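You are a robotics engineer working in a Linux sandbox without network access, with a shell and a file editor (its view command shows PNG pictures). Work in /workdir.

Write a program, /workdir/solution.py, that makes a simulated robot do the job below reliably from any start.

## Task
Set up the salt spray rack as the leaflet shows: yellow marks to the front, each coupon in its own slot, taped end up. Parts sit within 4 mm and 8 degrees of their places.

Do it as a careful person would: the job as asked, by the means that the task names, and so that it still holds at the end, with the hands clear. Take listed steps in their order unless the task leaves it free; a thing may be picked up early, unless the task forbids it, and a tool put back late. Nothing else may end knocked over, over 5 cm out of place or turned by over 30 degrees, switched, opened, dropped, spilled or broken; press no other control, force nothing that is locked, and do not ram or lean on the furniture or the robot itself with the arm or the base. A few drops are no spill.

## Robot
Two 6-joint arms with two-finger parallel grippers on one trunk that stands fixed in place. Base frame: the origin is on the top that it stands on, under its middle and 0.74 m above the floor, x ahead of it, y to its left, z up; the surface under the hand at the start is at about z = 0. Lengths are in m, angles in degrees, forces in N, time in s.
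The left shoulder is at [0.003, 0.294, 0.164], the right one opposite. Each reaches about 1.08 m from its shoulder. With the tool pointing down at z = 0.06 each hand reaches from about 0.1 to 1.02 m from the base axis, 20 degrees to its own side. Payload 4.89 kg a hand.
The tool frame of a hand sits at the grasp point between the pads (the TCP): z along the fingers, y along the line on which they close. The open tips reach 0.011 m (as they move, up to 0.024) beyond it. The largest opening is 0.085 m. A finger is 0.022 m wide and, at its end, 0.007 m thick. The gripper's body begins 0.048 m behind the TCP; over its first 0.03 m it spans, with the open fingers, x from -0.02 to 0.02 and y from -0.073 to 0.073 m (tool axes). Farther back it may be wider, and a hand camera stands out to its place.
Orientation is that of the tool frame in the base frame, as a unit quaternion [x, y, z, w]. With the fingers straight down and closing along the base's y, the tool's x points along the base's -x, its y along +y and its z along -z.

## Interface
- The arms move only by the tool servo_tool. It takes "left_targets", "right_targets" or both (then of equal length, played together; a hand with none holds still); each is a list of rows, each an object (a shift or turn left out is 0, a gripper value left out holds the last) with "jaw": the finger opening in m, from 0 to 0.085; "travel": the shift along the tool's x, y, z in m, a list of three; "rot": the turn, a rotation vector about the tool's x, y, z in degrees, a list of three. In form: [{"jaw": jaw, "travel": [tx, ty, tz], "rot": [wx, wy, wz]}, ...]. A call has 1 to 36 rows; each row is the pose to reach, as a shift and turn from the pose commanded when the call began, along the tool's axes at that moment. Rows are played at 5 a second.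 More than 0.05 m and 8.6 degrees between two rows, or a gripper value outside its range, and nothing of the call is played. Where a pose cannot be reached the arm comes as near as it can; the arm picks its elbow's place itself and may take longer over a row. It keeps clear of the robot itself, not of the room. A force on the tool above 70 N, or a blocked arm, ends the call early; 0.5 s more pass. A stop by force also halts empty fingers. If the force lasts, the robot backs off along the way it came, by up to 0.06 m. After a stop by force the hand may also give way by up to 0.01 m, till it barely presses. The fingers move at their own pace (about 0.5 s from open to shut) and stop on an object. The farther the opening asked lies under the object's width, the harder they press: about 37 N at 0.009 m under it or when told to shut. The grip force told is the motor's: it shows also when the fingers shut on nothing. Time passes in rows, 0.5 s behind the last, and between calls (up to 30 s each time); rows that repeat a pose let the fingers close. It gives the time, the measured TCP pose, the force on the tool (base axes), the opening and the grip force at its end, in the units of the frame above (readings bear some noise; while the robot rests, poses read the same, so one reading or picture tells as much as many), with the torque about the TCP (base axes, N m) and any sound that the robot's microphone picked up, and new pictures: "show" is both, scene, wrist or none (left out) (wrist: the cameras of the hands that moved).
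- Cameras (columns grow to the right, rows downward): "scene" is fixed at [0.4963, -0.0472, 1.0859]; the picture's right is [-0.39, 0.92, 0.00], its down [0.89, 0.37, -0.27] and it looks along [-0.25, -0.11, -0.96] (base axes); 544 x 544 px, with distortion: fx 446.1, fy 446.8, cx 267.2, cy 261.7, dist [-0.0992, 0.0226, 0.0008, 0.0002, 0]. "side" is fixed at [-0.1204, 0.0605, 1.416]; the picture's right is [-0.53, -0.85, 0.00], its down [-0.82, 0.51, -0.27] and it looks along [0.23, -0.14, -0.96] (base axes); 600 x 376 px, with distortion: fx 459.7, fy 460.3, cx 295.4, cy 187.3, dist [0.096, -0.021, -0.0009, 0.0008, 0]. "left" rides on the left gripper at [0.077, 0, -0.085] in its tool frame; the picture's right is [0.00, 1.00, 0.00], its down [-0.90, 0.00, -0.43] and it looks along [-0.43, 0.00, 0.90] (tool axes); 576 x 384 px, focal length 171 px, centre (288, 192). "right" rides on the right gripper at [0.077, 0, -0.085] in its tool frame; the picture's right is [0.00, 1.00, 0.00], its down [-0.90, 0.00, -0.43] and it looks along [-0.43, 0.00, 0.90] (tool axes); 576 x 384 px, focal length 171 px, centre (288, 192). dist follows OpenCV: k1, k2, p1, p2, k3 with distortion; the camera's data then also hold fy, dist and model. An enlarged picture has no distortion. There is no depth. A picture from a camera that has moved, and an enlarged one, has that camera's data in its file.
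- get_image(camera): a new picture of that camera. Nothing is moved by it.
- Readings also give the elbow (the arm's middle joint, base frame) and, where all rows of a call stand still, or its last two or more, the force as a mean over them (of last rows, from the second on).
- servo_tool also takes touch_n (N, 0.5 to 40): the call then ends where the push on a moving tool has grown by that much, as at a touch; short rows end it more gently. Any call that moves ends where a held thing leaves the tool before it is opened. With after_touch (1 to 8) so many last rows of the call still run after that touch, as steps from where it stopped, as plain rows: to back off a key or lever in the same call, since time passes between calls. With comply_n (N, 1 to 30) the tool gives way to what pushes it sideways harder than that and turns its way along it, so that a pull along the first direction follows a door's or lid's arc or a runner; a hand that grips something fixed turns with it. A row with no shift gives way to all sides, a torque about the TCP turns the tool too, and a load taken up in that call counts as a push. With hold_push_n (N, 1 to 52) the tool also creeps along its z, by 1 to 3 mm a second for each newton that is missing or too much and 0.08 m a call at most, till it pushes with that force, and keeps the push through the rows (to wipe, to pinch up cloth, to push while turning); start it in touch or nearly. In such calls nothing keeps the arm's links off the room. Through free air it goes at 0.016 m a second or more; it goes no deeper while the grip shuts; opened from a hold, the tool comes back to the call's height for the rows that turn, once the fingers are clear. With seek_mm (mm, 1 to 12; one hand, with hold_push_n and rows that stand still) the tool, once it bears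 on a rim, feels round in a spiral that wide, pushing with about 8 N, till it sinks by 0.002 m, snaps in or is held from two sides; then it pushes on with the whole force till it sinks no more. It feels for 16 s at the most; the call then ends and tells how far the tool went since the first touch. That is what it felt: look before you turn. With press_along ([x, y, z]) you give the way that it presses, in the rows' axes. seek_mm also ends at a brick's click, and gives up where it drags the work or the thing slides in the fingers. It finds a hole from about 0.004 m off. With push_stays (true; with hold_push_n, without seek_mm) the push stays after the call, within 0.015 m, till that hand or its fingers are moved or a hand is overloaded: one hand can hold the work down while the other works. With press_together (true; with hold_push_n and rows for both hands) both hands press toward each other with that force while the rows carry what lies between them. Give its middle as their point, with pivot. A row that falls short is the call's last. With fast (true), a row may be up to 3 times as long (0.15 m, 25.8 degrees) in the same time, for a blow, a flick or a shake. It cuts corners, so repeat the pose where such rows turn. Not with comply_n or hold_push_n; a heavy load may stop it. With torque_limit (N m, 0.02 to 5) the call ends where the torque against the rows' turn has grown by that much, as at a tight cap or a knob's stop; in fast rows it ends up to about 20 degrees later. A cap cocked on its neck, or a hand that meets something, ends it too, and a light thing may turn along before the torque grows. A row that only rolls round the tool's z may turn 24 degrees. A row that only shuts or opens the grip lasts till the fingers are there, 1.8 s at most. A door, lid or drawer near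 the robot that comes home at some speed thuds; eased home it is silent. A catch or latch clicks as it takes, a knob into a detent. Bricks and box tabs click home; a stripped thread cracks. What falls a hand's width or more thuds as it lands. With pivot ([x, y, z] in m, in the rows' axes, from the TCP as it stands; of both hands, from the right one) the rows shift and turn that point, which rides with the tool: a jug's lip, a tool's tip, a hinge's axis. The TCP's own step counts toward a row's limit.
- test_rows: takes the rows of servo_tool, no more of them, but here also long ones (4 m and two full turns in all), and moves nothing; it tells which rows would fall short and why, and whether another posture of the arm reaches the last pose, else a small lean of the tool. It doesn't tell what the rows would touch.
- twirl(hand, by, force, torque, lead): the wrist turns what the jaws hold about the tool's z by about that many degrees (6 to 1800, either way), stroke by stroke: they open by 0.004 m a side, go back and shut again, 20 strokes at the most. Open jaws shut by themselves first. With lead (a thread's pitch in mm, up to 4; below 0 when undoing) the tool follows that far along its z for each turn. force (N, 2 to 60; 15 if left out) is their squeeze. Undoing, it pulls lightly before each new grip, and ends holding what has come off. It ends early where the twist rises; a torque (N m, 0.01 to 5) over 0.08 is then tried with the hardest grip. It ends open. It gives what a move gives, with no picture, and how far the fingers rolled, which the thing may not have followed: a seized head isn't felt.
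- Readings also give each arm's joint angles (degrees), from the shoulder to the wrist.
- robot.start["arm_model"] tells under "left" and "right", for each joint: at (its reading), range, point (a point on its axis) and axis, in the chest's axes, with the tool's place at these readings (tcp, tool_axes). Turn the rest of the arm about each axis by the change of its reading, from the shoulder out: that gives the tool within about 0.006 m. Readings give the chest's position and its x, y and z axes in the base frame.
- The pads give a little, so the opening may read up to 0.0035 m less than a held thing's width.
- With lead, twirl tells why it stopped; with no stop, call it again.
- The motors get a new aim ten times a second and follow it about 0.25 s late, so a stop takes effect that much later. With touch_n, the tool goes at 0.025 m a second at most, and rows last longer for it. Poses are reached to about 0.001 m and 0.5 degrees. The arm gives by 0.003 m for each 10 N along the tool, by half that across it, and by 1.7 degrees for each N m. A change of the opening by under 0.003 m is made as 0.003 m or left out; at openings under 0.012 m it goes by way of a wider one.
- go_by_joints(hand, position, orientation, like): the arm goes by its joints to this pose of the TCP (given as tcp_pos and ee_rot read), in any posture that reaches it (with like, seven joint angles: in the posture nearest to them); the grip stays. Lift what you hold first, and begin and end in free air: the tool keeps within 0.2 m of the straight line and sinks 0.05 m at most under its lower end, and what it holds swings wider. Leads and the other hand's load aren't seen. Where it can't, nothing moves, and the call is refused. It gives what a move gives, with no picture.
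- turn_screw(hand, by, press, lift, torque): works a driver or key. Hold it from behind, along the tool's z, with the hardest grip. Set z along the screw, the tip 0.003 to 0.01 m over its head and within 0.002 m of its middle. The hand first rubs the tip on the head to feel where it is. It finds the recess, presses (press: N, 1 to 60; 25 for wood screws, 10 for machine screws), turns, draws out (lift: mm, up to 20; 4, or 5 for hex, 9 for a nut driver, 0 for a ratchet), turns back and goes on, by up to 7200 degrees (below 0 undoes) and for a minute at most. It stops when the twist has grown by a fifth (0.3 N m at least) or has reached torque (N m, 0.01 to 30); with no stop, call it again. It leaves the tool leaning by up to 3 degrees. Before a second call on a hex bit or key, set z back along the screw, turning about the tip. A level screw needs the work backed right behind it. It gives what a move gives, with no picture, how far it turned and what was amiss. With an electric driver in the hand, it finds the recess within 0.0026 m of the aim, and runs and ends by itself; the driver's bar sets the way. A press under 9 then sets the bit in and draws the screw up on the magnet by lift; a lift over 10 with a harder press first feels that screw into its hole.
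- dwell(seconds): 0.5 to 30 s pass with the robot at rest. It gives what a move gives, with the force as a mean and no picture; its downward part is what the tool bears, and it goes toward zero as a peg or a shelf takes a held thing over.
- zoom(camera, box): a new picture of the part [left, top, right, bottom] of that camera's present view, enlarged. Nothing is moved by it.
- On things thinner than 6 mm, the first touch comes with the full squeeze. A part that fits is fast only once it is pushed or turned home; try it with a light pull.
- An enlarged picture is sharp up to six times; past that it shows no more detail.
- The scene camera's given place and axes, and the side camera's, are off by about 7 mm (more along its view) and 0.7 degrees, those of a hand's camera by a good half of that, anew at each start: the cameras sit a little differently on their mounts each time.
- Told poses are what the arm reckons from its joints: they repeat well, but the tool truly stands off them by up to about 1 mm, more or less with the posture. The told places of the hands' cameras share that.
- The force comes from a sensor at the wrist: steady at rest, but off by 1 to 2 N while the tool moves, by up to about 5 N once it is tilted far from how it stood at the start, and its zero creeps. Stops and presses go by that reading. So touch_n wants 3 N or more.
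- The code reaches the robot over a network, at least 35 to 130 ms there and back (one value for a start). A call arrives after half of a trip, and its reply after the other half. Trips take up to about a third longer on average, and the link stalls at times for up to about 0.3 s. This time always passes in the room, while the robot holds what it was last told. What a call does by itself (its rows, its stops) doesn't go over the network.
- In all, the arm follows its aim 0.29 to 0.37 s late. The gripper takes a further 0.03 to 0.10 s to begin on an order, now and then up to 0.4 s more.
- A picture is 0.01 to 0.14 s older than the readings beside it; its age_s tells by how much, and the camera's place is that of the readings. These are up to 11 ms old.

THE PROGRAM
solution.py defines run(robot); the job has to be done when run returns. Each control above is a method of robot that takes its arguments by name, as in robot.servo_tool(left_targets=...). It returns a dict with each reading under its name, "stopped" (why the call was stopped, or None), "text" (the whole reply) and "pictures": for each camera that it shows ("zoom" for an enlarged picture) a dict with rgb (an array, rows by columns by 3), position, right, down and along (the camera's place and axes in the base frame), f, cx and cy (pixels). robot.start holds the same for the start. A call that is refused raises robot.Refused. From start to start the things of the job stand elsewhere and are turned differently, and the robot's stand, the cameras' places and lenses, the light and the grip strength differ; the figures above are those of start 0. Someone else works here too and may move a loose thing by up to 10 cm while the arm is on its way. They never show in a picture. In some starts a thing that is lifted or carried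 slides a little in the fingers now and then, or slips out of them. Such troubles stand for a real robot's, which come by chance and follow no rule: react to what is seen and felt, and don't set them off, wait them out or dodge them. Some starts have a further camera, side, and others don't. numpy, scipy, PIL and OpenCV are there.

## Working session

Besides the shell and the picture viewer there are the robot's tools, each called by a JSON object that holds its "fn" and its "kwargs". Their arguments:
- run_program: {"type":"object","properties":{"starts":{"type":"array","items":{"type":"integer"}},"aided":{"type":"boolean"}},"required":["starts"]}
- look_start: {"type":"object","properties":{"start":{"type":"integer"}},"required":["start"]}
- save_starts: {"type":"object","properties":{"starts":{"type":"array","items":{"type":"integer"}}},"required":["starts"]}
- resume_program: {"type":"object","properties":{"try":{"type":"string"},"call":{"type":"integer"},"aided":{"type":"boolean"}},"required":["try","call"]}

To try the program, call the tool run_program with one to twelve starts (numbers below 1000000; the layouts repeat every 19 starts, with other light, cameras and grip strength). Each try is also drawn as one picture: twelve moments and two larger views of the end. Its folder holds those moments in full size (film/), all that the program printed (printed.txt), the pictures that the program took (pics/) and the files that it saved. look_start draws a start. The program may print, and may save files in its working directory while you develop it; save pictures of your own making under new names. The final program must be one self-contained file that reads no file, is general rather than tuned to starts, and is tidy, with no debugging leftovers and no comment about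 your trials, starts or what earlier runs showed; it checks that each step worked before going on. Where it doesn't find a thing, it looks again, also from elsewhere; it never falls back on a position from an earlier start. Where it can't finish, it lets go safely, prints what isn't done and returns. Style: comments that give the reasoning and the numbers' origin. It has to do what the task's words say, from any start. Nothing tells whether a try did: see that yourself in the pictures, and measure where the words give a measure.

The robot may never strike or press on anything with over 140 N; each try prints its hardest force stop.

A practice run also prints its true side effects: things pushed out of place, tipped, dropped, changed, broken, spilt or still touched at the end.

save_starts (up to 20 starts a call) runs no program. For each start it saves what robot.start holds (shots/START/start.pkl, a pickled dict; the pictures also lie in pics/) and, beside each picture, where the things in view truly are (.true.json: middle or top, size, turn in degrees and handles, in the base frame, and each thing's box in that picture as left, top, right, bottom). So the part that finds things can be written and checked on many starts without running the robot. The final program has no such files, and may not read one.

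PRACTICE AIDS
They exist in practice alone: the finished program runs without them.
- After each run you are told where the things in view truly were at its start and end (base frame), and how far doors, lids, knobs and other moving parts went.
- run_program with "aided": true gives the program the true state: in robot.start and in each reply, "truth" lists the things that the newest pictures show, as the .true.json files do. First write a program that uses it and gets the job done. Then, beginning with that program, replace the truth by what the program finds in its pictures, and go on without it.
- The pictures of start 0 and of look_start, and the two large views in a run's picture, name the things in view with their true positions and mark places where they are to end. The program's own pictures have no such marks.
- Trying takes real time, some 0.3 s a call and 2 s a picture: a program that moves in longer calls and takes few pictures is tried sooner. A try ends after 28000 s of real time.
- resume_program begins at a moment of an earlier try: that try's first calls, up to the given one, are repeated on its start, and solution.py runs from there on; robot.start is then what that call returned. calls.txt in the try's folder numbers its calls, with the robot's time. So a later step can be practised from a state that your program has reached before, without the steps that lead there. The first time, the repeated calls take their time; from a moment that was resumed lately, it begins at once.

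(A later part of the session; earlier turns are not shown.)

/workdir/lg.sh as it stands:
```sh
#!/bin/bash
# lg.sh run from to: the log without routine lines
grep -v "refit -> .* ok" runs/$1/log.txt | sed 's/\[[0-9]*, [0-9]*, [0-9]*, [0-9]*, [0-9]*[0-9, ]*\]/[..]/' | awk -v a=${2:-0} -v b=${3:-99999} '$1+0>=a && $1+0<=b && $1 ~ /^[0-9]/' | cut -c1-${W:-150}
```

{"fn": "run_program", "kwargs": {"starts": [3819,3825,3826,3827,3828,3829,3830,3831,3832,3833,3834,3836], "aided": true}}

```text
start 3819: the program ran to its end; ended at 1326 s after 718 calls; force stops 0; side effects: none; picture: runs/029_start3819/film.png
truly, at the start (base frame, m): salt rack base middle [0.234, -0.136, 0.017], turned -88.0 degrees; brass test coupon middle [0.189, 0.184, 0.042], turned -54.0 degrees; black test coupon middle [0.086, 0.21, 0.042], turned -54.0 degrees; red test coupon middle [0.237, 0.118, 0.042], turned -54.0 degrees; green test coupon middle [0.182, 0.078, 0.042], turned -54.0 degrees; nickel test coupon middle [0.141, 0.25, 0.042], turned -54.0 degrees; purple test coupon middle [0.134, 0.144, 0.042], turned -54.0 degrees; slotted comb middle [0.26, -0.638, 0.013], turned -72.0 degrees; fog collector middle [0.502, -0.52, 0.038], turned -63.0 degrees; fog funnel middle [0.383, -0.165, 0.036], turned 0.0 degrees; slotted comb middle [0.001, -0.135, 0.013], turned -27.0 degrees; fog collector middle [0.24, -0.415, 0.038], turned 141.0 degrees; leaflet middle [0.567, -0.088, 0.133], turned -90.0 degrees; funnel rest middle [0.36, -0.41, 0.017], turned -90.0 degrees
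truly, at the end (base frame, m): salt rack base middle [0.234, -0.136, 0.017], turned -88.0 degrees; brass test coupon middle [0.213, -0.092, 0.058], turned -88.0 degrees; black test coupon middle [0.243, -0.091, 0.058], turned -88.0 degrees; red test coupon middle [0.273, -0.091, 0.058], turned -88.0 degrees; green test coupon middle [0.216, -0.181, 0.058], turned -88.0 degrees; nickel test coupon middle [0.246, -0.18, 0.058], turned -88.0 degrees; purple test coupon middle [0.276, -0.179, 0.058], turned -88.0 degrees; slotted comb middle [0.235, -0.18, 0.031], turned -88.0 degrees; fog collector middle [0.229, -0.011, 0.056], turned 32.0 degrees; fog funnel middle [0.239, -0.261, 0.103], turned -15.0 degrees; slotted comb middle [0.232, -0.092, 0.031], turned -88.0 degrees; fog collector middle [0.239, -0.262, 0.056], turned 140.0 degrees; fog funnel middle [0.229, -0.01, 0.103], turned -95.0 degrees; coupon stand middle [0.162, 0.164, 0.01], turned -54.0 degrees
Trouble: injected.
Trouble: injected.
Trouble: injected.
Trouble: injected.
Trouble: injected.
The rack is set up.

start 3825: the program ran to its end; ended at 1368 s after 736 calls; force stops 0; side effects: none; picture: runs/029_start3825/film.png
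truly, at the start (base frame, m): salt rack base middle [0.229, 0.035, 0.017], turned -145.0 degrees; brass test coupon middle [0.332, 0.374, 0.042], turned -58.0 degrees; black test coupon middle [0.231, 0.407, 0.042], turned -58.0 degrees; red test coupon middle [0.376, 0.305, 0.042], turned -58.0 degrees; green test coupon middle [0.319, 0.268, 0.042], turned -58.0 degrees; nickel test coupon middle [0.289, 0.443, 0.042], turned -58.0 degrees; purple test coupon middle [0.275, 0.337, 0.042], turned -58.0 degrees; slotted comb middle [0.075, -0.211, 0.013], turned -40.0 degrees; fog collector middle [0.286, -0.457, 0.038], turned -88.0 degrees; fog funnel middle [0.202, -0.369, 0.036], turned 103.0 degrees; slotted comb middle [0.302, -0.335, 0.013], turned -164.0 degrees; fog collector middle [0.229, -0.227, 0.038], turned 139.0 degrees; fog funnel middle [0.602, -0.286, 0.036], turned 63.0 degrees; funnel rest middle [0.41, -0.26, 0.017], turned -90.0 degrees; leaflet middle [0.591, 0.011, 0.133], turned -92.0 degrees; coupon stand middle [0.304, 0.356, 0.01], turned -58.0 degrees
truly, at the end (base frame, m): salt rack base middle [0.229, 0.035, 0.017], turned -145.0 degrees; brass test coupon middle [0.255, 0.076, 0.058], turned 35.0 degrees; black test coupon middle [0.272, 0.051, 0.058], turned -145.0 degrees; red test coupon middle [0.289, 0.026, 0.058], turned -145.0 degrees; green test coupon middle [0.181, 0.025, 0.058], turned -145.0 degrees; nickel test coupon middle [0.199, 0.001, 0.058], turned -145.0 degrees; purple test coupon middle [0.216, -0.024, 0.058], turned 35.0 degrees; slotted comb middle [0.193, 0.01, 0.031], turned -145.0 degrees; fog collector middle [0.332, 0.106, 0.056], turned -151.0 degrees; fog funnel middle [0.125, -0.036, 0.103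], turned -31.0 degrees; slotted comb middle [0.266, 0.059, 0.031], turned -145.0 degrees; fog collector middle [0.126, -0.037, 0.056], turned -172.0 degrees; fog funnel middle [0.332, 0.106, 0.103], turned 108.0 degrees; coupon stand middle [0.304, 0.356, 0.01], turned -58.0 degrees
Trouble: there is no way to the comb.
Trouble: injected.
Trouble: injected.
Trouble: the brass does not fit in as it is held.
Trouble: injected.
The rack is set up.

start 3826: the program ran to its end; ended at 1701 s after 943 calls; force stops 0; side effects: none; picture: runs/029_start3826/film.png
truly, at the start (base frame, m): salt rack base middle [0.277, -0.037, 0.017], turned -179.0 degrees; brass test coupon middle [0.345, 0.202, 0.042], turned -52.0 degrees; black test coupon middle [0.241, 0.225, 0.042], turned -52.0 degrees; red test coupon middle [0.395, 0.137, 0.042], turned -52.0 degrees; green test coupon middle [0.341, 0.095, 0.042], turned -52.0 degrees; nickel test coupon middle [0.295, 0.267, 0.042], turned -52.0 degrees; purple test coupon middle [0.291, 0.16, 0.042], turned -52.0 degrees; slotted comb middle [0.299, -0.197, 0.013], turned -120.0 degrees; fog collector middle [0.288, -0.446, 0.038], turned 49.0 degrees; fog funnel middle [0.304, -0.549, 0.036], turned 22.0 degrees; slotted comb middle [0.048, -0.169, 0.013], turned 177.0 degrees; fog collector middle [0.315, -0.32, 0.038], turned -87.0 degrees; fog funnel middle [0.22, -0.313, 0.036], turned 50.0 degrees; leaflet middle [0.597, -0.091, 0.133], turned -98.0 degrees; funnel rest middle [0.41, -0.36, 0.017], turned -90.0 degrees; coupon stand middle [0.318, 0.181, 0.01], turned -52.0 degrees
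truly, at the end (base frame, m): salt rack base middle [0.277, -0.037, 0.017], turned -179.0 degrees; brass test coupon middle [0.32, -0.016, 0.058], turned -178.0 degrees; black test coupon middle [0.322, -0.046, 0.058], turned 2.0 degrees; red test coupon middle [0.323, -0.076, 0.058], turned -178.0 degrees; green test coupon middle [0.234, -0.018, 0.058], turned -179.0 degrees; nickel test coupon middle [0.235, -0.048, 0.058], turned -179.0 degrees; purple test coupon middle [0.235, -0.078, 0.058], turned -179.0 degrees; slotted comb middle [0.322, -0.036, 0.031], turned -178.0 degrees; fog collector middle [0.152, -0.04, 0.056], turned 50.0 degrees; fog funnel middle [0.153, -0.039, 0.103], turned -39.0 degrees; slotted comb middle [0.234, -0.037, 0.031], turned -179.0 degrees; fog collector middle [0.402, -0.035, 0.056], turned -71.0 degrees; fog funnel middle [0.403, -0.035, 0.103], turned 20.0 degrees
Trouble: the fingers met something on their way to the comb.
Trouble: injected.
Trouble: injected.
Trouble: the brass has slipped out.
Trouble: the brass has slipped out.
Trouble: injected.
Trouble: injected.
The rack is set up.

start 3827: the program ran to its end; ended at 1869 s after 960 calls; force stops 0; side effects: none; picture: runs/029_start3827/film.png
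truly, at the start (base frame, m): salt rack base middle [0.208, 0.186, 0.017], turned -16.0 degrees; brass test coupon middle [0.295, 0.442, 0.042], turned -93.0 degrees; black test coupon middle [0.232, 0.528, 0.042], turned -93.0 degrees; red test coupon middle [0.29, 0.36, 0.042], turned -93.0 degrees; green test coupon middle [0.222, 0.364, 0.042], turned -93.0 degrees; nickel test coupon middle [0.3, 0.524, 0.042], turned -93.0 degrees; purple test coupon middle [0.227, 0.446, 0.042], turned -93.0 degrees; slotted comb middle [0.209, -0.037, 0.013], turned 173.0 degrees; fog collector middle [0.317, -0.043, 0.038], turned 5.0 degrees; fog funnel middle [0.057, -0.192, 0.036], turned -138.0 degrees; slotted comb middle [0.526, -0.153, 0.013], turned -39.0 degrees; fog collector middle [0.468, 0.147, 0.038], turned 110.0 degrees; fog funnel middle [0.399, -0.058, 0.036], turned 164.0 degrees; leaflet middle [0.613, 0.15, 0.133], turned -87.0 degrees; funnel rest middle [0.41, -0.16, 0.017], turned -90.0 degrees; coupon stand middle [0.261, 0.444, 0.01], turned -93.0 degrees
truly, at the end (base frame, m): salt rack base middle [0.208, 0.186, 0.017], turned -16.0 degrees; brass test coupon middle [0.161, 0.179, 0.058], turned 164.0 degrees; black test coupon middle [0.169, 0.208, 0.058], turned -16.0 degrees; red test coupon middle [0.177, 0.237, 0.058], turned 164.0 degrees; green test coupon middle [0.245, 0.155, 0.058], turned 164.0 degrees; nickel test coupon middle [0.253, 0.184, 0.058], turned 164.0 degrees; purple test coupon middle [0.26, 0.213, 0.058], turned 164.0 degrees; slotted comb middle [0.25, 0.174, 0.031], turned -16.0 degrees; fog collector middle [0.088, 0.221, 0.056], turned 48.0 degrees; fog funnel middle [0.088, 0.221, 0.103], turned 95.0 degrees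; slotted comb middle [0.166, 0.198, 0.031], turned -16.0 degrees; fog collector middle [0.328, 0.151, 0.056], turned 94.0 degrees; fog funnel middle [0.328, 0.151, 0.103], turned 179.0 degrees
Trouble: injected.
Trouble: there is no red that can be taken.
Trouble: injected.
Trouble: injected.
Trouble: there is no black that can be taken.
Trouble: there is no black that can be taken.
Trouble: the nickel has slipped out.
Trouble: injected.
Trouble: there is no way to the funnel.
The rack is set up.

start 3828: the program ran to its end; ended at 1725 s after 900 calls; force stops 0; side effects: none; picture: runs/029_start3828/film.png
truly, at the start (base frame, m): salt rack base middle [0.163, 0.013, 0.017], turned 101.0 degrees; brass test coupon middle [0.249, 0.337, 0.042], turned -80.0 degrees; black test coupon middle [0.168, 0.406, 0.042], turned -80.0 degrees; red test coupon middle [0.263, 0.256, 0.042], turned -80.0 degrees; green test coupon middle [0.196, 0.244, 0.042], turned -80.0 degrees; nickel test coupon middle [0.235, 0.417, 0.042], turned -80.0 degrees; purple test coupon middle [0.182, 0.325, 0.042], turned -80.0 degrees; slotted comb middle [0.382, -0.021, 0.013], turned 7.0 degrees; fog collector middle [0.114, -0.306, 0.038], turned 139.0 degrees; fog funnel middle [0.499, -0.202, 0.036], turned -86.0 degrees; slotted comb middle [0.267, -0.384, 0.013], turned 56.0 degrees; fog collector middle [0.344, -0.142, 0.038], turned -38.0 degrees; fog funnel middle [0.356, -0.242, 0.036], turned 51.0 degrees; leaflet middle [0.6, 0.15, 0.133], turned -95.0 degrees; funnel rest middle [0.41, -0.26, 0.017], turned -90.0 degrees; coupon stand middle [0.216, 0.331, 0.01], turned -80.0 degrees
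truly, at the end (base frame, m): salt rack base middle [0.163, 0.013, 0.017], turned 101.0 degrees; brass test coupon middle [0.19, -0.027, 0.058], turned -80.0 degrees; black test coupon middle [0.161, -0.032, 0.058], turned -80.0 degrees; red test coupon middle [0.131, -0.038, 0.058], turned 100.0 degrees; green test coupon middle [0.175, 0.06, 0.058], turned -79.0 degrees; nickel test coupon middle [0.145, 0.054, 0.058], turned 101.0 degrees; purple test coupon middle [0.116, 0.049, 0.058], turned -79.0 degrees; slotted comb middle [0.171, -0.031, 0.031], turned 100.0 degrees; fog collector middle [0.14, 0.136, 0.056], turned 55.0 degrees; fog funnel middle [0.141, 0.137, 0.103], turned -41.0 degrees; slotted comb middle [0.155, 0.056, 0.031], turned 101.0 degrees; fog collector middle [0.186, -0.109, 0.056], turned -43.0 degrees; fog funnel middle [0.185, -0.109, 0.103], turned 97.0 degrees; leaflet middle [0.6, 0.15, 0.133], turned -95.0 degrees
Trouble: the jaws did not shut on the comb as they should.
Trouble: injected.
Trouble: injected.
Trouble: the nickel has slipped out.
Trouble: injected.
Trouble: injected.
Trouble: the green has slipped out.
Trouble: the collector has slipped out.
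The rack is set up.

start 3829: the program ran to its end; ended at 1109 s after 624 calls; force stops 0; side effects: none; picture: runs/029_start3829/film.png
truly, at the start (base frame, m): salt rack base middle [0.266, 0.042, 0.017], turned -92.0 degrees; brass test coupon middle [0.394, 0.381, 0.042], turned -121.0 degrees; black test coupon middle [0.378, 0.486, 0.042], turned -121.0 degrees; red test coupon middle [0.351, 0.311, 0.042], turned -121.0 degrees; green test coupon middle [0.293, 0.346, 0.042], turned -121.0 degrees; nickel test coupon middle [0.436, 0.451, 0.042], turned -121.0 degrees; purple test coupon middle [0.335, 0.416, 0.042], turned -121.0 degrees; slotted comb middle [0.232, -0.183, 0.013], turned -109.0 degrees; fog collector middle [0.479, -0.247, 0.038], turned -167.0 degrees; fog funnel middle [0.408, -0.056, 0.036], turned 119.0 degrees; slotted comb middle [0.187, -0.338, 0.013], turned -109.0 degrees; fog collector middle [0.297, -0.27, 0.038], turned -142.0 degrees; fog funnel middle [0.399, -0.16, 0.036], turned -65.0 degrees; leaflet middle [0.596, 0.032, 0.133], turned -81.0 degrees; coupon stand middle [0.364, 0.399, 0.01], turned -121.0 degrees; funnel rest middle [0.411, -0.248, 0.017], turned -82.0 degrees
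truly, at the end (base frame, m): salt rack base middle [0.266, 0.042, 0.017], turned -92.0 degrees; brass test coupon middle [0.248, 0.087, 0.058], turned -92.0 degrees; black test coupon middle [0.278, 0.085, 0.058], turned 88.0 degrees; red test coupon middle [0.308, 0.084, 0.058], turned -92.0 degrees; green test coupon middle [0.245, -0.001, 0.058], turned -92.0 degrees; nickel test coupon middle [0.275, -0.002, 0.058], turned 88.0 degrees; purple test coupon middle [0.305, -0.003, 0.058], turned -92.0 degrees; slotted comb middle [0.264, -0.001, 0.031], turned -92.0 degrees; fog collector middle [0.262, -0.082, 0.056], turned -139.0 degrees; fog funnel middle [0.263, -0.082, 0.103], turned 134.0 degrees; slotted comb middle [0.267, 0.086, 0.031], turned -92.0 degrees; fog collector middle [0.27, 0.167, 0.056], turned -63.0 degrees; fog funnel middle [0.27, 0.168, 0.103], turned -35.0 degrees; funnel rest middle [0.411, -0.248, 0.017], turned -82.0 degrees
Trouble: injected.
Trouble: the comb has slipped out.
Trouble: injected.
Trouble: injected.
The rack is set up.

start 3830: the program ran to its end; ended at 1954 s after 975 calls; force stops 0; side effects: none; picture: runs/029_start3830/film.png
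truly, at the start (base frame, m): salt rack base middle [0.267, -0.067, 0.017], turned -91.0 degrees; brass test coupon middle [0.392, 0.273, 0.042], turned -75.0 degrees; black test coupon middle [0.304, 0.334, 0.042], turned -75.0 degrees; red test coupon middle [0.413, 0.194, 0.042], turned -75.0 degrees; green test coupon middle [0.348, 0.176, 0.042], turned -75.0 degrees; nickel test coupon middle [0.37, 0.352, 0.042], turned -75.0 degrees; purple test coupon middle [0.326, 0.255, 0.042], turned -75.0 degrees; slotted comb middle [0.067, -0.177, 0.013], turned 174.0 degrees; fog collector middle [0.425, -0.232, 0.038], turned 124.0 degrees; fog funnel middle [0.422, 0.016, 0.036], turned 100.0 degrees; slotted comb middle [0.329, -0.547, 0.013], turned 112.0 degrees; fog collector middle [0.208, -0.442, 0.038], turned 92.0 degrees; fog funnel middle [0.554, -0.33, 0.036], turned 170.0 degrees; leaflet middle [0.591, -0.01, 0.133], turned -93.0 degrees; coupon stand middle [0.359, 0.264, 0.01], turned -75.0 degrees; funnel rest middle [0.41, -0.36, 0.017], turned -90.0 degrees
truly, at the end (base frame, m): salt rack base middle [0.267, -0.067, 0.017], turned -91.0 degrees; brass test coupon middle [0.248, -0.023, 0.058], turned -91.0 degrees; black test coupon middle [0.278, -0.024, 0.058], turned -91.0 degrees; red test coupon middle [0.308, -0.024, 0.058], turned -91.0 degrees; green test coupon middle [0.247, -0.111, 0.058], turned -91.0 degrees; nickel test coupon middle [0.277, -0.111, 0.058], turned -91.0 degrees; purple test coupon middle [0.307, -0.112, 0.058], turned -91.0 degrees; slotted comb middle [0.266, -0.111, 0.031], turned -91.0 degrees; fog collector middle [0.266, -0.192, 0.056], turned -168.0 degrees; fog funnel middle [0.269, 0.058, 0.103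], turned 54.0 degrees; slotted comb middle [0.268, -0.023, 0.031], turned -91.0 degrees; fog collector middle [0.268, 0.058, 0.056], turned -150.0 degrees; fog funnel middle [0.266, -0.192, 0.103], turned 54.0 degrees
Trouble: the comb has slipped out.
Trouble: injected.
Trouble: injected.
Trouble: injected.
Trouble: the black has slipped out.
Trouble: the nickel has slipped out.
Trouble: injected.
Trouble: injected.
Trouble: injected.
Trouble: injected.
The rack is set up.

start 3831: the program ran to its end; ended at 2226 s after 1117 calls; force stops 0; side effects: none; picture: runs/029_start3831/film.png
truly, at the start (base frame, m): salt rack base middle [0.254, 0.025, 0.017], turned -89.0 degrees; brass test coupon middle [0.349, 0.354, 0.042], turned -77.0 degrees; black test coupon middle [0.264, 0.419, 0.042], turned -77.0 degrees; red test coupon middle [0.367, 0.274, 0.042], turned -77.0 degrees; green test coupon middle [0.301, 0.259, 0.042], turned -77.0 degrees; nickel test coupon middle [0.331, 0.434, 0.042], turned -77.0 degrees; purple test coupon middle [0.283, 0.339, 0.042], turned -77.0 degrees; slotted comb middle [0.253, -0.208, 0.013], turned 172.0 degrees; fog collector middle [0.137, -0.292, 0.038], turned -56.0 degrees; fog funnel middle [0.44, 0.051, 0.036], turned -42.0 degrees; slotted comb middle [0.43, -0.083, 0.013], turned -22.0 degrees; fog collector middle [0.27, -0.422, 0.038], turned -171.0 degrees; fog funnel middle [0.437, -0.383, 0.036], turned 124.0 degrees; leaflet middle [0.628, -0.001, 0.133], turned -89.0 degrees; funnel rest middle [0.41, -0.26, 0.017], turned -90.0 degrees; coupon stand middle [0.316, 0.346, 0.01], turned -77.0 degrees
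truly, at the end (base frame, m): salt rack base middle [0.254, 0.025, 0.017], turned -89.0 degrees; brass test coupon middle [0.233, 0.069, 0.058], turned 91.0 degrees; black test coupon middle [0.263, 0.07, 0.058], turned 91.0 degrees; red test coupon middle [0.293, 0.071, 0.058], turned -89.0 degrees; green test coupon middle [0.235, -0.019, 0.058], turned -89.0 degrees; nickel test coupon middle [0.265, -0.018, 0.058], turned 91.0 degrees; purple test coupon middle [0.295, -0.018, 0.058], turned 91.0 degrees; slotted comb middle [0.255, -0.018, 0.031], turned -89.0 degrees; fog collector middle [0.258, -0.1, 0.056], turned -115.0 degrees; fog funnel middle [0.258, -0.099, 0.103], turned -72.0 degrees; slotted comb middle [0.253, 0.069, 0.031], turned -89.0 degrees; fog collector middle [0.252, 0.151, 0.056], turned 25.0 degrees; fog funnel middle [0.252, 0.151, 0.103], turned -154.0 degrees
Trouble: injected.
Trouble: injected.
Trouble: injected.
Trouble: injected.
Trouble: the red is not seen between the fingers.
Trouble: the red is not seen between the fingers.
Trouble: the red is not seen between the fingers.
Trouble: injected.
Trouble: injected.
Trouble: injected.
Trouble: the green has slipped out.
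Trouble: the green has slipped out.
Trouble: the collector has slipped out.
The rack is set up.

start 3832: the program ran to its end; ended at 1459 s after 743 calls; force stops 0; side effects: none; picture: runs/029_start3832/film.png
truly, at the start (base frame, m): salt rack base middle [0.193, 0.06, 0.017], turned -88.0 degrees; brass test coupon middle [0.359, 0.449, 0.042], turned -111.0 degrees; black test coupon middle [0.325, 0.55, 0.042], turned -111.0 degrees; red test coupon middle [0.329, 0.373, 0.042], turned -111.0 degrees; green test coupon middle [0.266, 0.397, 0.042], turned -111.0 degrees; nickel test coupon middle [0.388, 0.526, 0.042], turned -111.0 degrees; purple test coupon middle [0.295, 0.474, 0.042], turned -111.0 degrees; slotted comb middle [0.361, 0.247, 0.013], turned -40.0 degrees; fog collector middle [0.204, -0.33, 0.038], turned -42.0 degrees; fog funnel middle [0.34, -0.01, 0.036], turned -175.0 degrees; slotted comb middle [0.135, -0.187, 0.013], turned -2.0 degrees; fog collector middle [0.303, -0.178, 0.038], turned 106.0 degrees; fog funnel middle [0.489, -0.184, 0.036], turned -78.0 degrees; leaflet middle [0.585, 0.195, 0.133], turned -101.0 degrees; funnel rest middle [0.41, -0.16, 0.017], turned -90.0 degrees; coupon stand middle [0.327, 0.461, 0.01], turned -111.0 degrees
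truly, at the end (base frame, m): salt rack base middle [0.193, 0.06, 0.017], turned -88.0 degrees; brass test coupon middle [0.172, 0.103, 0.058], turned -88.0 degrees; black test coupon middle [0.202, 0.104, 0.058], turned 92.0 degrees; red test coupon middle [0.232, 0.105, 0.058], turned -88.0 degrees; green test coupon middle [0.175, 0.015, 0.058], turned 92.0 degrees; nickel test coupon middle [0.205, 0.016, 0.058], turned 92.0 degrees; purple test coupon middle [0.235, 0.017, 0.058], turned -88.0 degrees; slotted comb middle [0.191, 0.104, 0.031], turned -88.0 degrees; fog collector middle [0.19, 0.185, 0.056], turned -10.0 degrees; fog funnel middle [0.19, 0.186, 0.103], turned 112.0 degrees; slotted comb middle [0.194, 0.016, 0.031], turned -88.0 degrees; fog collector middle [0.198, -0.065, 0.056], turned 108.0 degrees; fog funnel middle [0.197, -0.066, 0.103], turned 25.0 degrees; funnel rest middle [0.41, -0.16, 0.017], turned -90.0 degrees
Trouble: the comb is not seen between the fingers.
Trouble: injected.
Trouble: injected.
Trouble: injected.
Trouble: injected.
Trouble: injected.
The rack is set up.

start 3833: the program ran to its end; ended at 1119 s after 606 calls; force stops 0; side effects: none; picture: runs/029_start3833/film.png
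truly, at the start (base frame, m): salt rack base middle [0.152, 0.186, 0.017], turned 4.0 degrees; brass test coupon middle [0.281, 0.452, 0.042], turned -84.0 degrees; black test coupon middle [0.205, 0.526, 0.042], turned -84.0 degrees; red test coupon middle [0.29, 0.37, 0.042], turned -84.0 degrees; green test coupon middle [0.222, 0.363, 0.042], turned -84.0 degrees; nickel test coupon middle [0.273, 0.533, 0.042], turned -84.0 degrees; purple test coupon middle [0.213, 0.445, 0.042], turned -84.0 degrees; slotted comb middle [0.149, -0.162, 0.013], turned -86.0 degrees; fog collector middle [0.233, -0.008, 0.038], turned -62.0 degrees; fog funnel middle [0.313, -0.255, 0.036], turned -74.0 degrees; slotted comb middle [0.379, -0.069, 0.013], turned 45.0 degrees; fog collector middle [0.418, -0.235, 0.038], turned -55.0 degrees; fog funnel middle [0.306, -0.402, 0.036], turned 114.0 degrees; leaflet middle [0.562, 0.089, 0.133], turned -91.0 degrees; funnel rest middle [0.267, -0.202, 0.017], turned -85.0 degrees; coupon stand middle [0.247, 0.448, 0.01], turned -84.0 degrees
truly, at the end (base frame, m): salt rack base middle [0.152, 0.186, 0.017], turned 4.0 degrees; brass test coupon middle [0.11, 0.163, 0.058], turned 4.0 degrees; black test coupon middle [0.108, 0.193, 0.058], turned 4.0 degrees; red test coupon middle [0.105, 0.223, 0.058], turned -176.0 degrees; green test coupon middle [0.196, 0.169, 0.058], turned -176.0 degrees; nickel test coupon middle [0.195, 0.199, 0.058], turned 4.0 degrees; purple test coupon middle [0.193, 0.229, 0.058], turned -176.0 degrees; slotted comb middle [0.108, 0.183, 0.031], turned 4.0 degrees; fog collector middle [0.276, 0.195, 0.056], turned -58.0 degrees; fog funnel middle [0.276, 0.196, 0.103], turned -44.0 degrees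; slotted comb middle [0.195, 0.189, 0.031], turned 4.0 degrees; fog collector middle [0.026, 0.177, 0.056], turned -51.0 degrees; fog funnel middle [0.027, 0.178, 0.103], turned 99.0 degrees
Trouble: injected.
Trouble: injected.
Trouble: injected.
The rack is set up.

start 3834: the program ran to its end; ended at 1371 s after 697 calls; force stops 0; side effects: none; picture: runs/029_start3834/film.png
truly, at the start (base frame, m): salt rack base middle [0.133, 0.004, 0.017], turned -93.0 degrees; brass test coupon middle [0.336, 0.356, 0.042], turned -84.0 degrees; black test coupon middle [0.26, 0.431, 0.042], turned -84.0 degrees; red test coupon middle [0.344, 0.275, 0.042], turned -84.0 degrees; green test coupon middle [0.277, 0.268, 0.042], turned -84.0 degrees; nickel test coupon middle [0.328, 0.438, 0.042], turned -84.0 degrees; purple test coupon middle [0.268, 0.349, 0.042], turned -84.0 degrees; slotted comb middle [0.398, -0.046, 0.013], turned -69.0 degrees; fog collector middle [0.188, -0.485, 0.038], turned 33.0 degrees; fog funnel middle [0.304, -0.186, 0.036], turned 155.0 degrees; slotted comb middle [0.218, -0.332, 0.013], turned 110.0 degrees; fog collector middle [0.58, -0.268, 0.038], turned 95.0 degrees; fog funnel middle [0.448, -0.163, 0.036], turned 167.0 degrees; leaflet middle [0.612, -0.02, 0.133], turned -88.0 degrees; funnel rest middle [0.41, -0.31, 0.017], turned -90.0 degrees; coupon stand middle [0.302, 0.353, 0.01], turned -84.0 degrees
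truly, at the end (base frame, m): salt rack base middle [0.133, 0.004, 0.017], turned -93.0 degrees; brass test coupon middle [0.116, 0.048, 0.058], turned -93.0 degrees; black test coupon middle [0.146, 0.047, 0.058], turned 87.0 degrees; red test coupon middle [0.175, 0.045, 0.058], turned -93.0 degrees; green test coupon middle [0.111, -0.039, 0.058], turned -93.0 degrees; nickel test coupon middle [0.141, -0.04, 0.058], turned -93.0 degrees; purple test coupon middle [0.171, -0.043, 0.058], turned -93.0 degrees; slotted comb middle [0.135, 0.048, 0.031], turned -93.0 degrees; fog collector middle [0.126, -0.122, 0.056], turned -14.0 degrees; fog funnel middle [0.14, 0.129, 0.103], turned 171.0 degrees; slotted comb middle [0.13, -0.04, 0.031], turned -93.0 degrees; fog collector middle [0.14, 0.129, 0.056], turned 151.0 degrees; fog funnel middle [0.126, -0.122, 0.103], turned 136.0 degrees
Trouble: injected.
Trouble: injected.
Trouble: injected.
Trouble: injected.
Trouble: injected.
The rack is set up.

start 3836: the program ran to its end; ended at 2155 s after 1203 calls; force stops 0; side effects: none; picture: runs/029_start3836/film.png
truly, at the start (base frame, m): salt rack base middle [0.171, 0.245, 0.017], turned 5.0 degrees; brass test coupon middle [0.426, 0.477, 0.042], turned -114.0 degrees; black test coupon middle [0.398, 0.579, 0.042], turned -114.0 degrees; red test coupon middle [0.393, 0.402, 0.042], turned -114.0 degrees; green test coupon middle [0.331, 0.429, 0.042], turned -114.0 degrees; nickel test coupon middle [0.46, 0.551, 0.042], turned -114.0 degrees; purple test coupon middle [0.364, 0.504, 0.042], turned -114.0 degrees; slotted comb middle [0.287, -0.24, 0.013], turned -101.0 degrees; fog collector middle [0.259, -0.01, 0.038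], turned -143.0 degrees; fog funnel middle [0.137, 0.074, 0.036], turned -53.0 degrees; slotted comb middle [0.019, -0.116, 0.013], turned 135.0 degrees; fog collector middle [0.272, -0.114, 0.038], turned 41.0 degrees; fog funnel middle [0.315, 0.074, 0.036], turned 10.0 degrees; leaflet middle [0.6, 0.037, 0.133], turned -88.0 degrees; funnel rest middle [0.41, -0.16, 0.017], turned -90.0 degrees; coupon stand middle [0.395, 0.49, 0.01], turned -114.0 degrees
truly, at the end (base frame, m): salt rack base middle [0.171, 0.245, 0.017], turned 5.0 degrees; brass test coupon middle [0.426, 0.477, 0.042], turned -114.0 degrees; black test coupon middle [0.127, 0.251, 0.058], turned 5.0 degrees; red test coupon middle [0.123, 0.281, 0.058], turned -175.0 degrees; green test coupon middle [0.331, 0.429, 0.042], turned -114.0 degrees; nickel test coupon middle [0.555, 0.395, 0.002], turned 180.0 degrees; purple test coupon middle [0.211, 0.289, 0.058], turned 5.0 degrees; slotted comb middle [0.215, 0.249, 0.031], turned 5.0 degrees; fog collector middle [0.259, -0.01, 0.038], turned -143.0 degrees; fog funnel middle [0.137, 0.074, 0.036], turned -53.0 degrees; slotted comb middle [0.127, 0.241, 0.031], turned 5.0 degrees; fog collector middle [0.272, -0.114, 0.038], turned 41.0 degrees; fog funnel middle [0.315, 0.074, 0.036], turned 10.0 degrees
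Trouble: injected.
Trouble: there is no red that can be taken.
Trouble: there is no red that can be taken.
Trouble: injected.
Not in place: nickel, brass, green, collector, collector, funnel, funnel.
```

```bash
cd /workdir; cat o1.txt | cut -c1-330; ./lg.sh 029_start3836 | grep -E "INJECT|pick|TROUBLE|shove|END|GONE|FAILED" | cut -c1-160 | tail -75
```

```text
144 -1 831s 580 comb:l1.7 comb:r2.1 red:l0.7 purp:l1.0 blac:l0.8 nick:r0.9 gree:r0.8 bras:l22.8D bras:l11.8D bras:r1.1 coll:r0.4 coll:r0.7 funn:r0.2 funn:l0.4 {} []
150 -1 891s 1118 comb:l1.7 comb:l1.9 purp:r0.7 red:r0.8 blac:r0.9 nick:r1.0 gree:r1.1 {'Trouble: there is no brass that can be taken.': 18, 'Not in place: brass, collector, collector, funnel, funnel.': 1} []
153 -1 98s 591 comb:l1.7 comb:l2.1 red:r0.4 purp:l0.6 nick:l0.5 blac:l0.6 gree:l0.4 bras:l19.6D bras:l7.7 coll:l0.2 coll:r0.6 funn:l0.5 funn:l1.2 {'Trouble: there is no brass that can be taken.': 1} []
213 -1 95s 606 comb:l1.9 comb:r2.0 red:l1.1 nick:l0.2D purp:r14.7 nick:r0.8 blac:l0.9 gree:l0.7 bras:l0.7 coll:l0.2 coll:l1.2 funn:l0.4 funn:r0.7 {'Trouble: there is no purple that can be taken.': 2} []
209 -1 137s 735 comb:r3.1 comb:l3.3 red:l0.5 purp:l0.8 blac:l0.6 blac:r1.8D nick:l12.0D blac:r1.1 nick:r7.0 gree:r0.6 bras:r0.9 coll:r0.6 coll:r0.9 funn:l0.3 funn:r1.2 {'Trouble: there is no comb that can be taken.': 1, 'Trouble: there is no nickel that can be taken.': 2} []
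0 0 61s 426 comb:r1.7 comb:r2.3 red:r0.5 purp:r0.7 blac:r0.7 nick:r0.8 gree:r0.6 bras:r0.6 coll:l0.4 coll:r0.9 funn:l0.3 funn:l2.0 {} []
232 -1 83s 557 comb:r1.7 comb:l1.9 red:l1.0 purp:r1.1 blac:l0.8 nick:l1.2 bras:r0.9 gree:l10.5 coll:l0.3 coll:l1.1 funn:l0.3 funn:r0.4 funn:l1.5 {'Trouble: there is no green that can be taken.': 1, 'Trouble: there is no way to the funnel.': 1} []
1 0 29s 475 comb:r1.7 comb:r1.9 red:r0.9 purp:l1.2 nick:l1.1 blac:l1.2 gree:r0.9 bras:l1.0 coll:r0.4 coll:l0.8 funn:l0.4 funn:l0.9 {} []
2 0 63s 481 comb:r2.1 comb:l3.2 red:r0.5 purp:r0.6 nick:r0.7 blac:r5.9F bras:r0.4 gree:r0.5 coll:r0.3 coll:r1.0 funn:l0.4 funn:r0.8 {} ['True']
3 0 53s 470 comb:l1.6 comb:r2.2 red:r0.4 purp:r0.7 nick:l1.1 blac:l1.3 gree:r0.7 bras:r0.7 coll:r0.2 coll:r0.6 funn:r0.2 funn:l0.5 {} []
5 0 53s 448 comb:l1.9 comb:l3.7 red:r0.5 purp:r0.7 blac:r0.9 nick:r0.9 gree:r0.6 bras:r0.6 coll:r0.7 coll:r1.8 funn:r0.2 funn:l0.3 {} []
4 0 74s 469 comb:l1.9 comb:r2.0 red:r0.6 purp:l1.0 nick:l0.8 blac:l0.9 bras:l0.7 gree:r0.8 coll:r0.2 coll:r0.3 funn:r0.3 funn:l1.4 {} []
7 0 52s 445 comb:l1.6 comb:l1.7 red:l0.6 purp:l0.7 blac:r0.7 nick:r0.9 gree:r0.6 bras:r0.7 coll:l0.5 coll:l0.9 funn:l0.5 funn:r1.1 {} []
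6 0 88s 522 comb:l1.8 comb:l2.4 red:l0.7 purp:r0.9 blac:r1.0 nick:r1.2 gree:r0.7 bras:r0.9 coll:l0.4 coll:r1.2 funn:r0.5 funn:l1.2 {} []
8 0 46s 496 comb:l1.8 comb:r1.8 red:r0.4 purp:r0.7 nick:l0.9 blac:l1.5 gree:r0.5 bras:r0.7 coll:r0.2 coll:r0.4 funn:r0.4 funn:l0.9 {} []
10 0 67s 458 comb:l1.7 comb:l2.7 red:r0.5 purp:r0.9 nick:l0.9 blac:l0.9 bras:l0.7 gree:r0.8 coll:r0.4 coll:r0.7 funn:r0.3 funn:r0.4 {} []
9 0 113s 500 comb:l1.6 comb:l2.1 red:r1.0 purp:r1.4 nick:r0.9 blac:l12.2 gree:r0.6 bras:r0.8 coll:r0.3 coll:r3.1 funn:r0.4 funn:r0.5 {} []
11 0 53s 436 comb:l1.6 comb:r2.3 red:r0.5 purp:r0.7 blac:r0.7 nick:r0.9 gree:r0.6 bras:l0.7 coll:l0.3 coll:l1.4 funn:l0.2 funn:r0.5 {} []
12 0 72s 474 comb:r1.6 comb:r1.7 red:r0.5 purp:r0.7 blac:r0.8 nick:l1.0 gree:r0.6 bras:r0.7 coll:l0.7 coll:l1.2 funn:l0.3 funn:r0.8 {} []
13 0 53s 497 comb:l1.6 comb:l1.7 red:r0.7 purp:l1.2 nick:l1.0 blac:l1.0 bras:l0.8 gree:r0.8 coll:l0.4 coll:l0.8 funn:l0.3 funn:r0.6 {} []
14 0 82s 660 comb:r1.7 comb:r2.1 purp:r0.9 red:r1.3 nick:r6.5F blac:r8.2F gree:r0.4 bras:r1.1 coll:r0.4 coll:l0.9 funn:l0.9 funn:r1.2 {} ['True', 'False']
15 0 66s 505 comb:l1.7 comb:l2.3 red:r0.6 purp:r0.8 blac:r1.0 nick:l1.1 gree:r0.7 bras:r0.8 coll:r1.2 coll:r2.5 funn:r0.3 funn:r0.5 {} []
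16 0 79s 486 comb:l1.6 comb:l1.8 red:r0.5 purp:r0.6 nick:r1.2 blac:r5.5F bras:r0.5 gree:r0.5 coll:r0.3 coll:r3.8 funn:r0.4 funn:r0.9 {} ['True']
18 0 39s 478 comb:l1.7 comb:l1.7 red:l0.6 purp:r0.8 nick:l1.1 blac:l1.4 gree:r0.7 bras:l0.8 coll:r0.5 coll:l0.9 funn:l0.4 funn:r0.7 {} []
17 0 115s 549 comb:r2.2 comb:l6.1 purp:l2.0 blac:l10.4D red:r3.4 blac:r7.1F nick:r8.8F gree:r0.5 bras:r6.5F coll:r0.5 coll:r1.1 funn:r0.3 funn:r0.3 {} ['False', 'True', 'False']
 229.6  pick comb right cost 2.1 g3 w58 lean 0/0  call 79
 298.4  pick comb left cost 5.6 g68 w58 lean 30/30  call 115
 387.3  pick purple left cost 1.9 g5 w50 lean 30/10  call 152
 438.9  pick black left cost 10.5 g5 w50 lean 30/30 DETOUR call 186
 489.0  pick red right cost 3.4 g4 w50 lean 40/20  call 218
 534.6  INJECT drop red [181, 305, 146] tilt 16 yaw -162 ERR [-0.4 -0.5 -0.1] true tilt 17 yaw -162
 536.0  TROUBLE injected
 576.6  shove -> SHOVE red None 
 576.6  TROUBLE there is no red that can be taken
 623.0  TROUBLE there is no red that can be taken
 659.5  pick purple right cost 0.8 g7 w50 lean 13/10 DETOUR call 299
 718.8  pick red right cost 17.8 g192 w75 lean 30/30 DETOUR call 335
 820.3  pick purple right cost 1.2 g8 w50 lean 5/20  call 382
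 875.2  pick red left cost 7.8 g146 w50 lean 0/70  call 414
 948.0  pick black right cost 7.1 g111 w4 lean 30/36  call 450
1015.9  pick nickel right cost 8.8 g119 w4 lean 44/48  call 489
1057.2  INJECT drop nickel [254, 319, 95] tilt 17 yaw 162 ERR [0.6 1.4 6.3] true tilt 17 yaw -18
1058.5  TROUBLE injected
1103.4  pick nickel right cost 27.7 g445 w75 lean 24/30 DETOUR call 529
1185.8  pick nickel right cost 24.2 g187 w75 lean 30/30 DETOUR call 572
1239.5  pick nickel right cost 26.7 g193 w75 lean 30/30 DETOUR call 609
1293.8  pick nickel right cost 30.3 g181 w75 lean 30/30 DETOUR call 646
1351.4  pick nickel right cost 34.8 g186 w75 lean 30/30 DETOUR call 685
1419.6  pick nickel right cost 40.3 g192 w75 lean 30/30 DETOUR call 727
1482.8  pick nickel right cost 46.8 g180 w75 lean 30/30 DETOUR call 767
1548.0  pick nickel right cost 56.3 g193 w75 lean 30/30 DETOUR call 808
1607.0  pick nickel right cost 64.8 g181 w75 lean 30/30 DETOUR call 847
1661.8  pick nickel right cost 74.3 g192 w75 lean 29/30 DETOUR call 885
1727.2  pick nickel right cost 84.8 g180 w75 lean 30/30 DETOUR call 926
1789.6  pick nickel right cost 96.2 g187 w75 lean 30/30 DETOUR call 967
1846.0  pick nickel right cost 108.8 g186 w75 lean 30/30 DETOUR call 1005
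1913.3  pick nickel right cost 124.3 g193 w75 lean 30/30 DETOUR call 1047
1970.1  pick nickel right cost 138.8 g192 w75 lean 30/30 DETOUR call 1086
2034.5  pick nickel right cost 154.3 g180 w75 lean 30/30 DETOUR call 1127
2093.7  pick nickel right cost 170.8 g181 w75 lean 30/30 DETOUR call 1165
2154.7  END calls 1203 pics 334 cpu 287 real 2178
```

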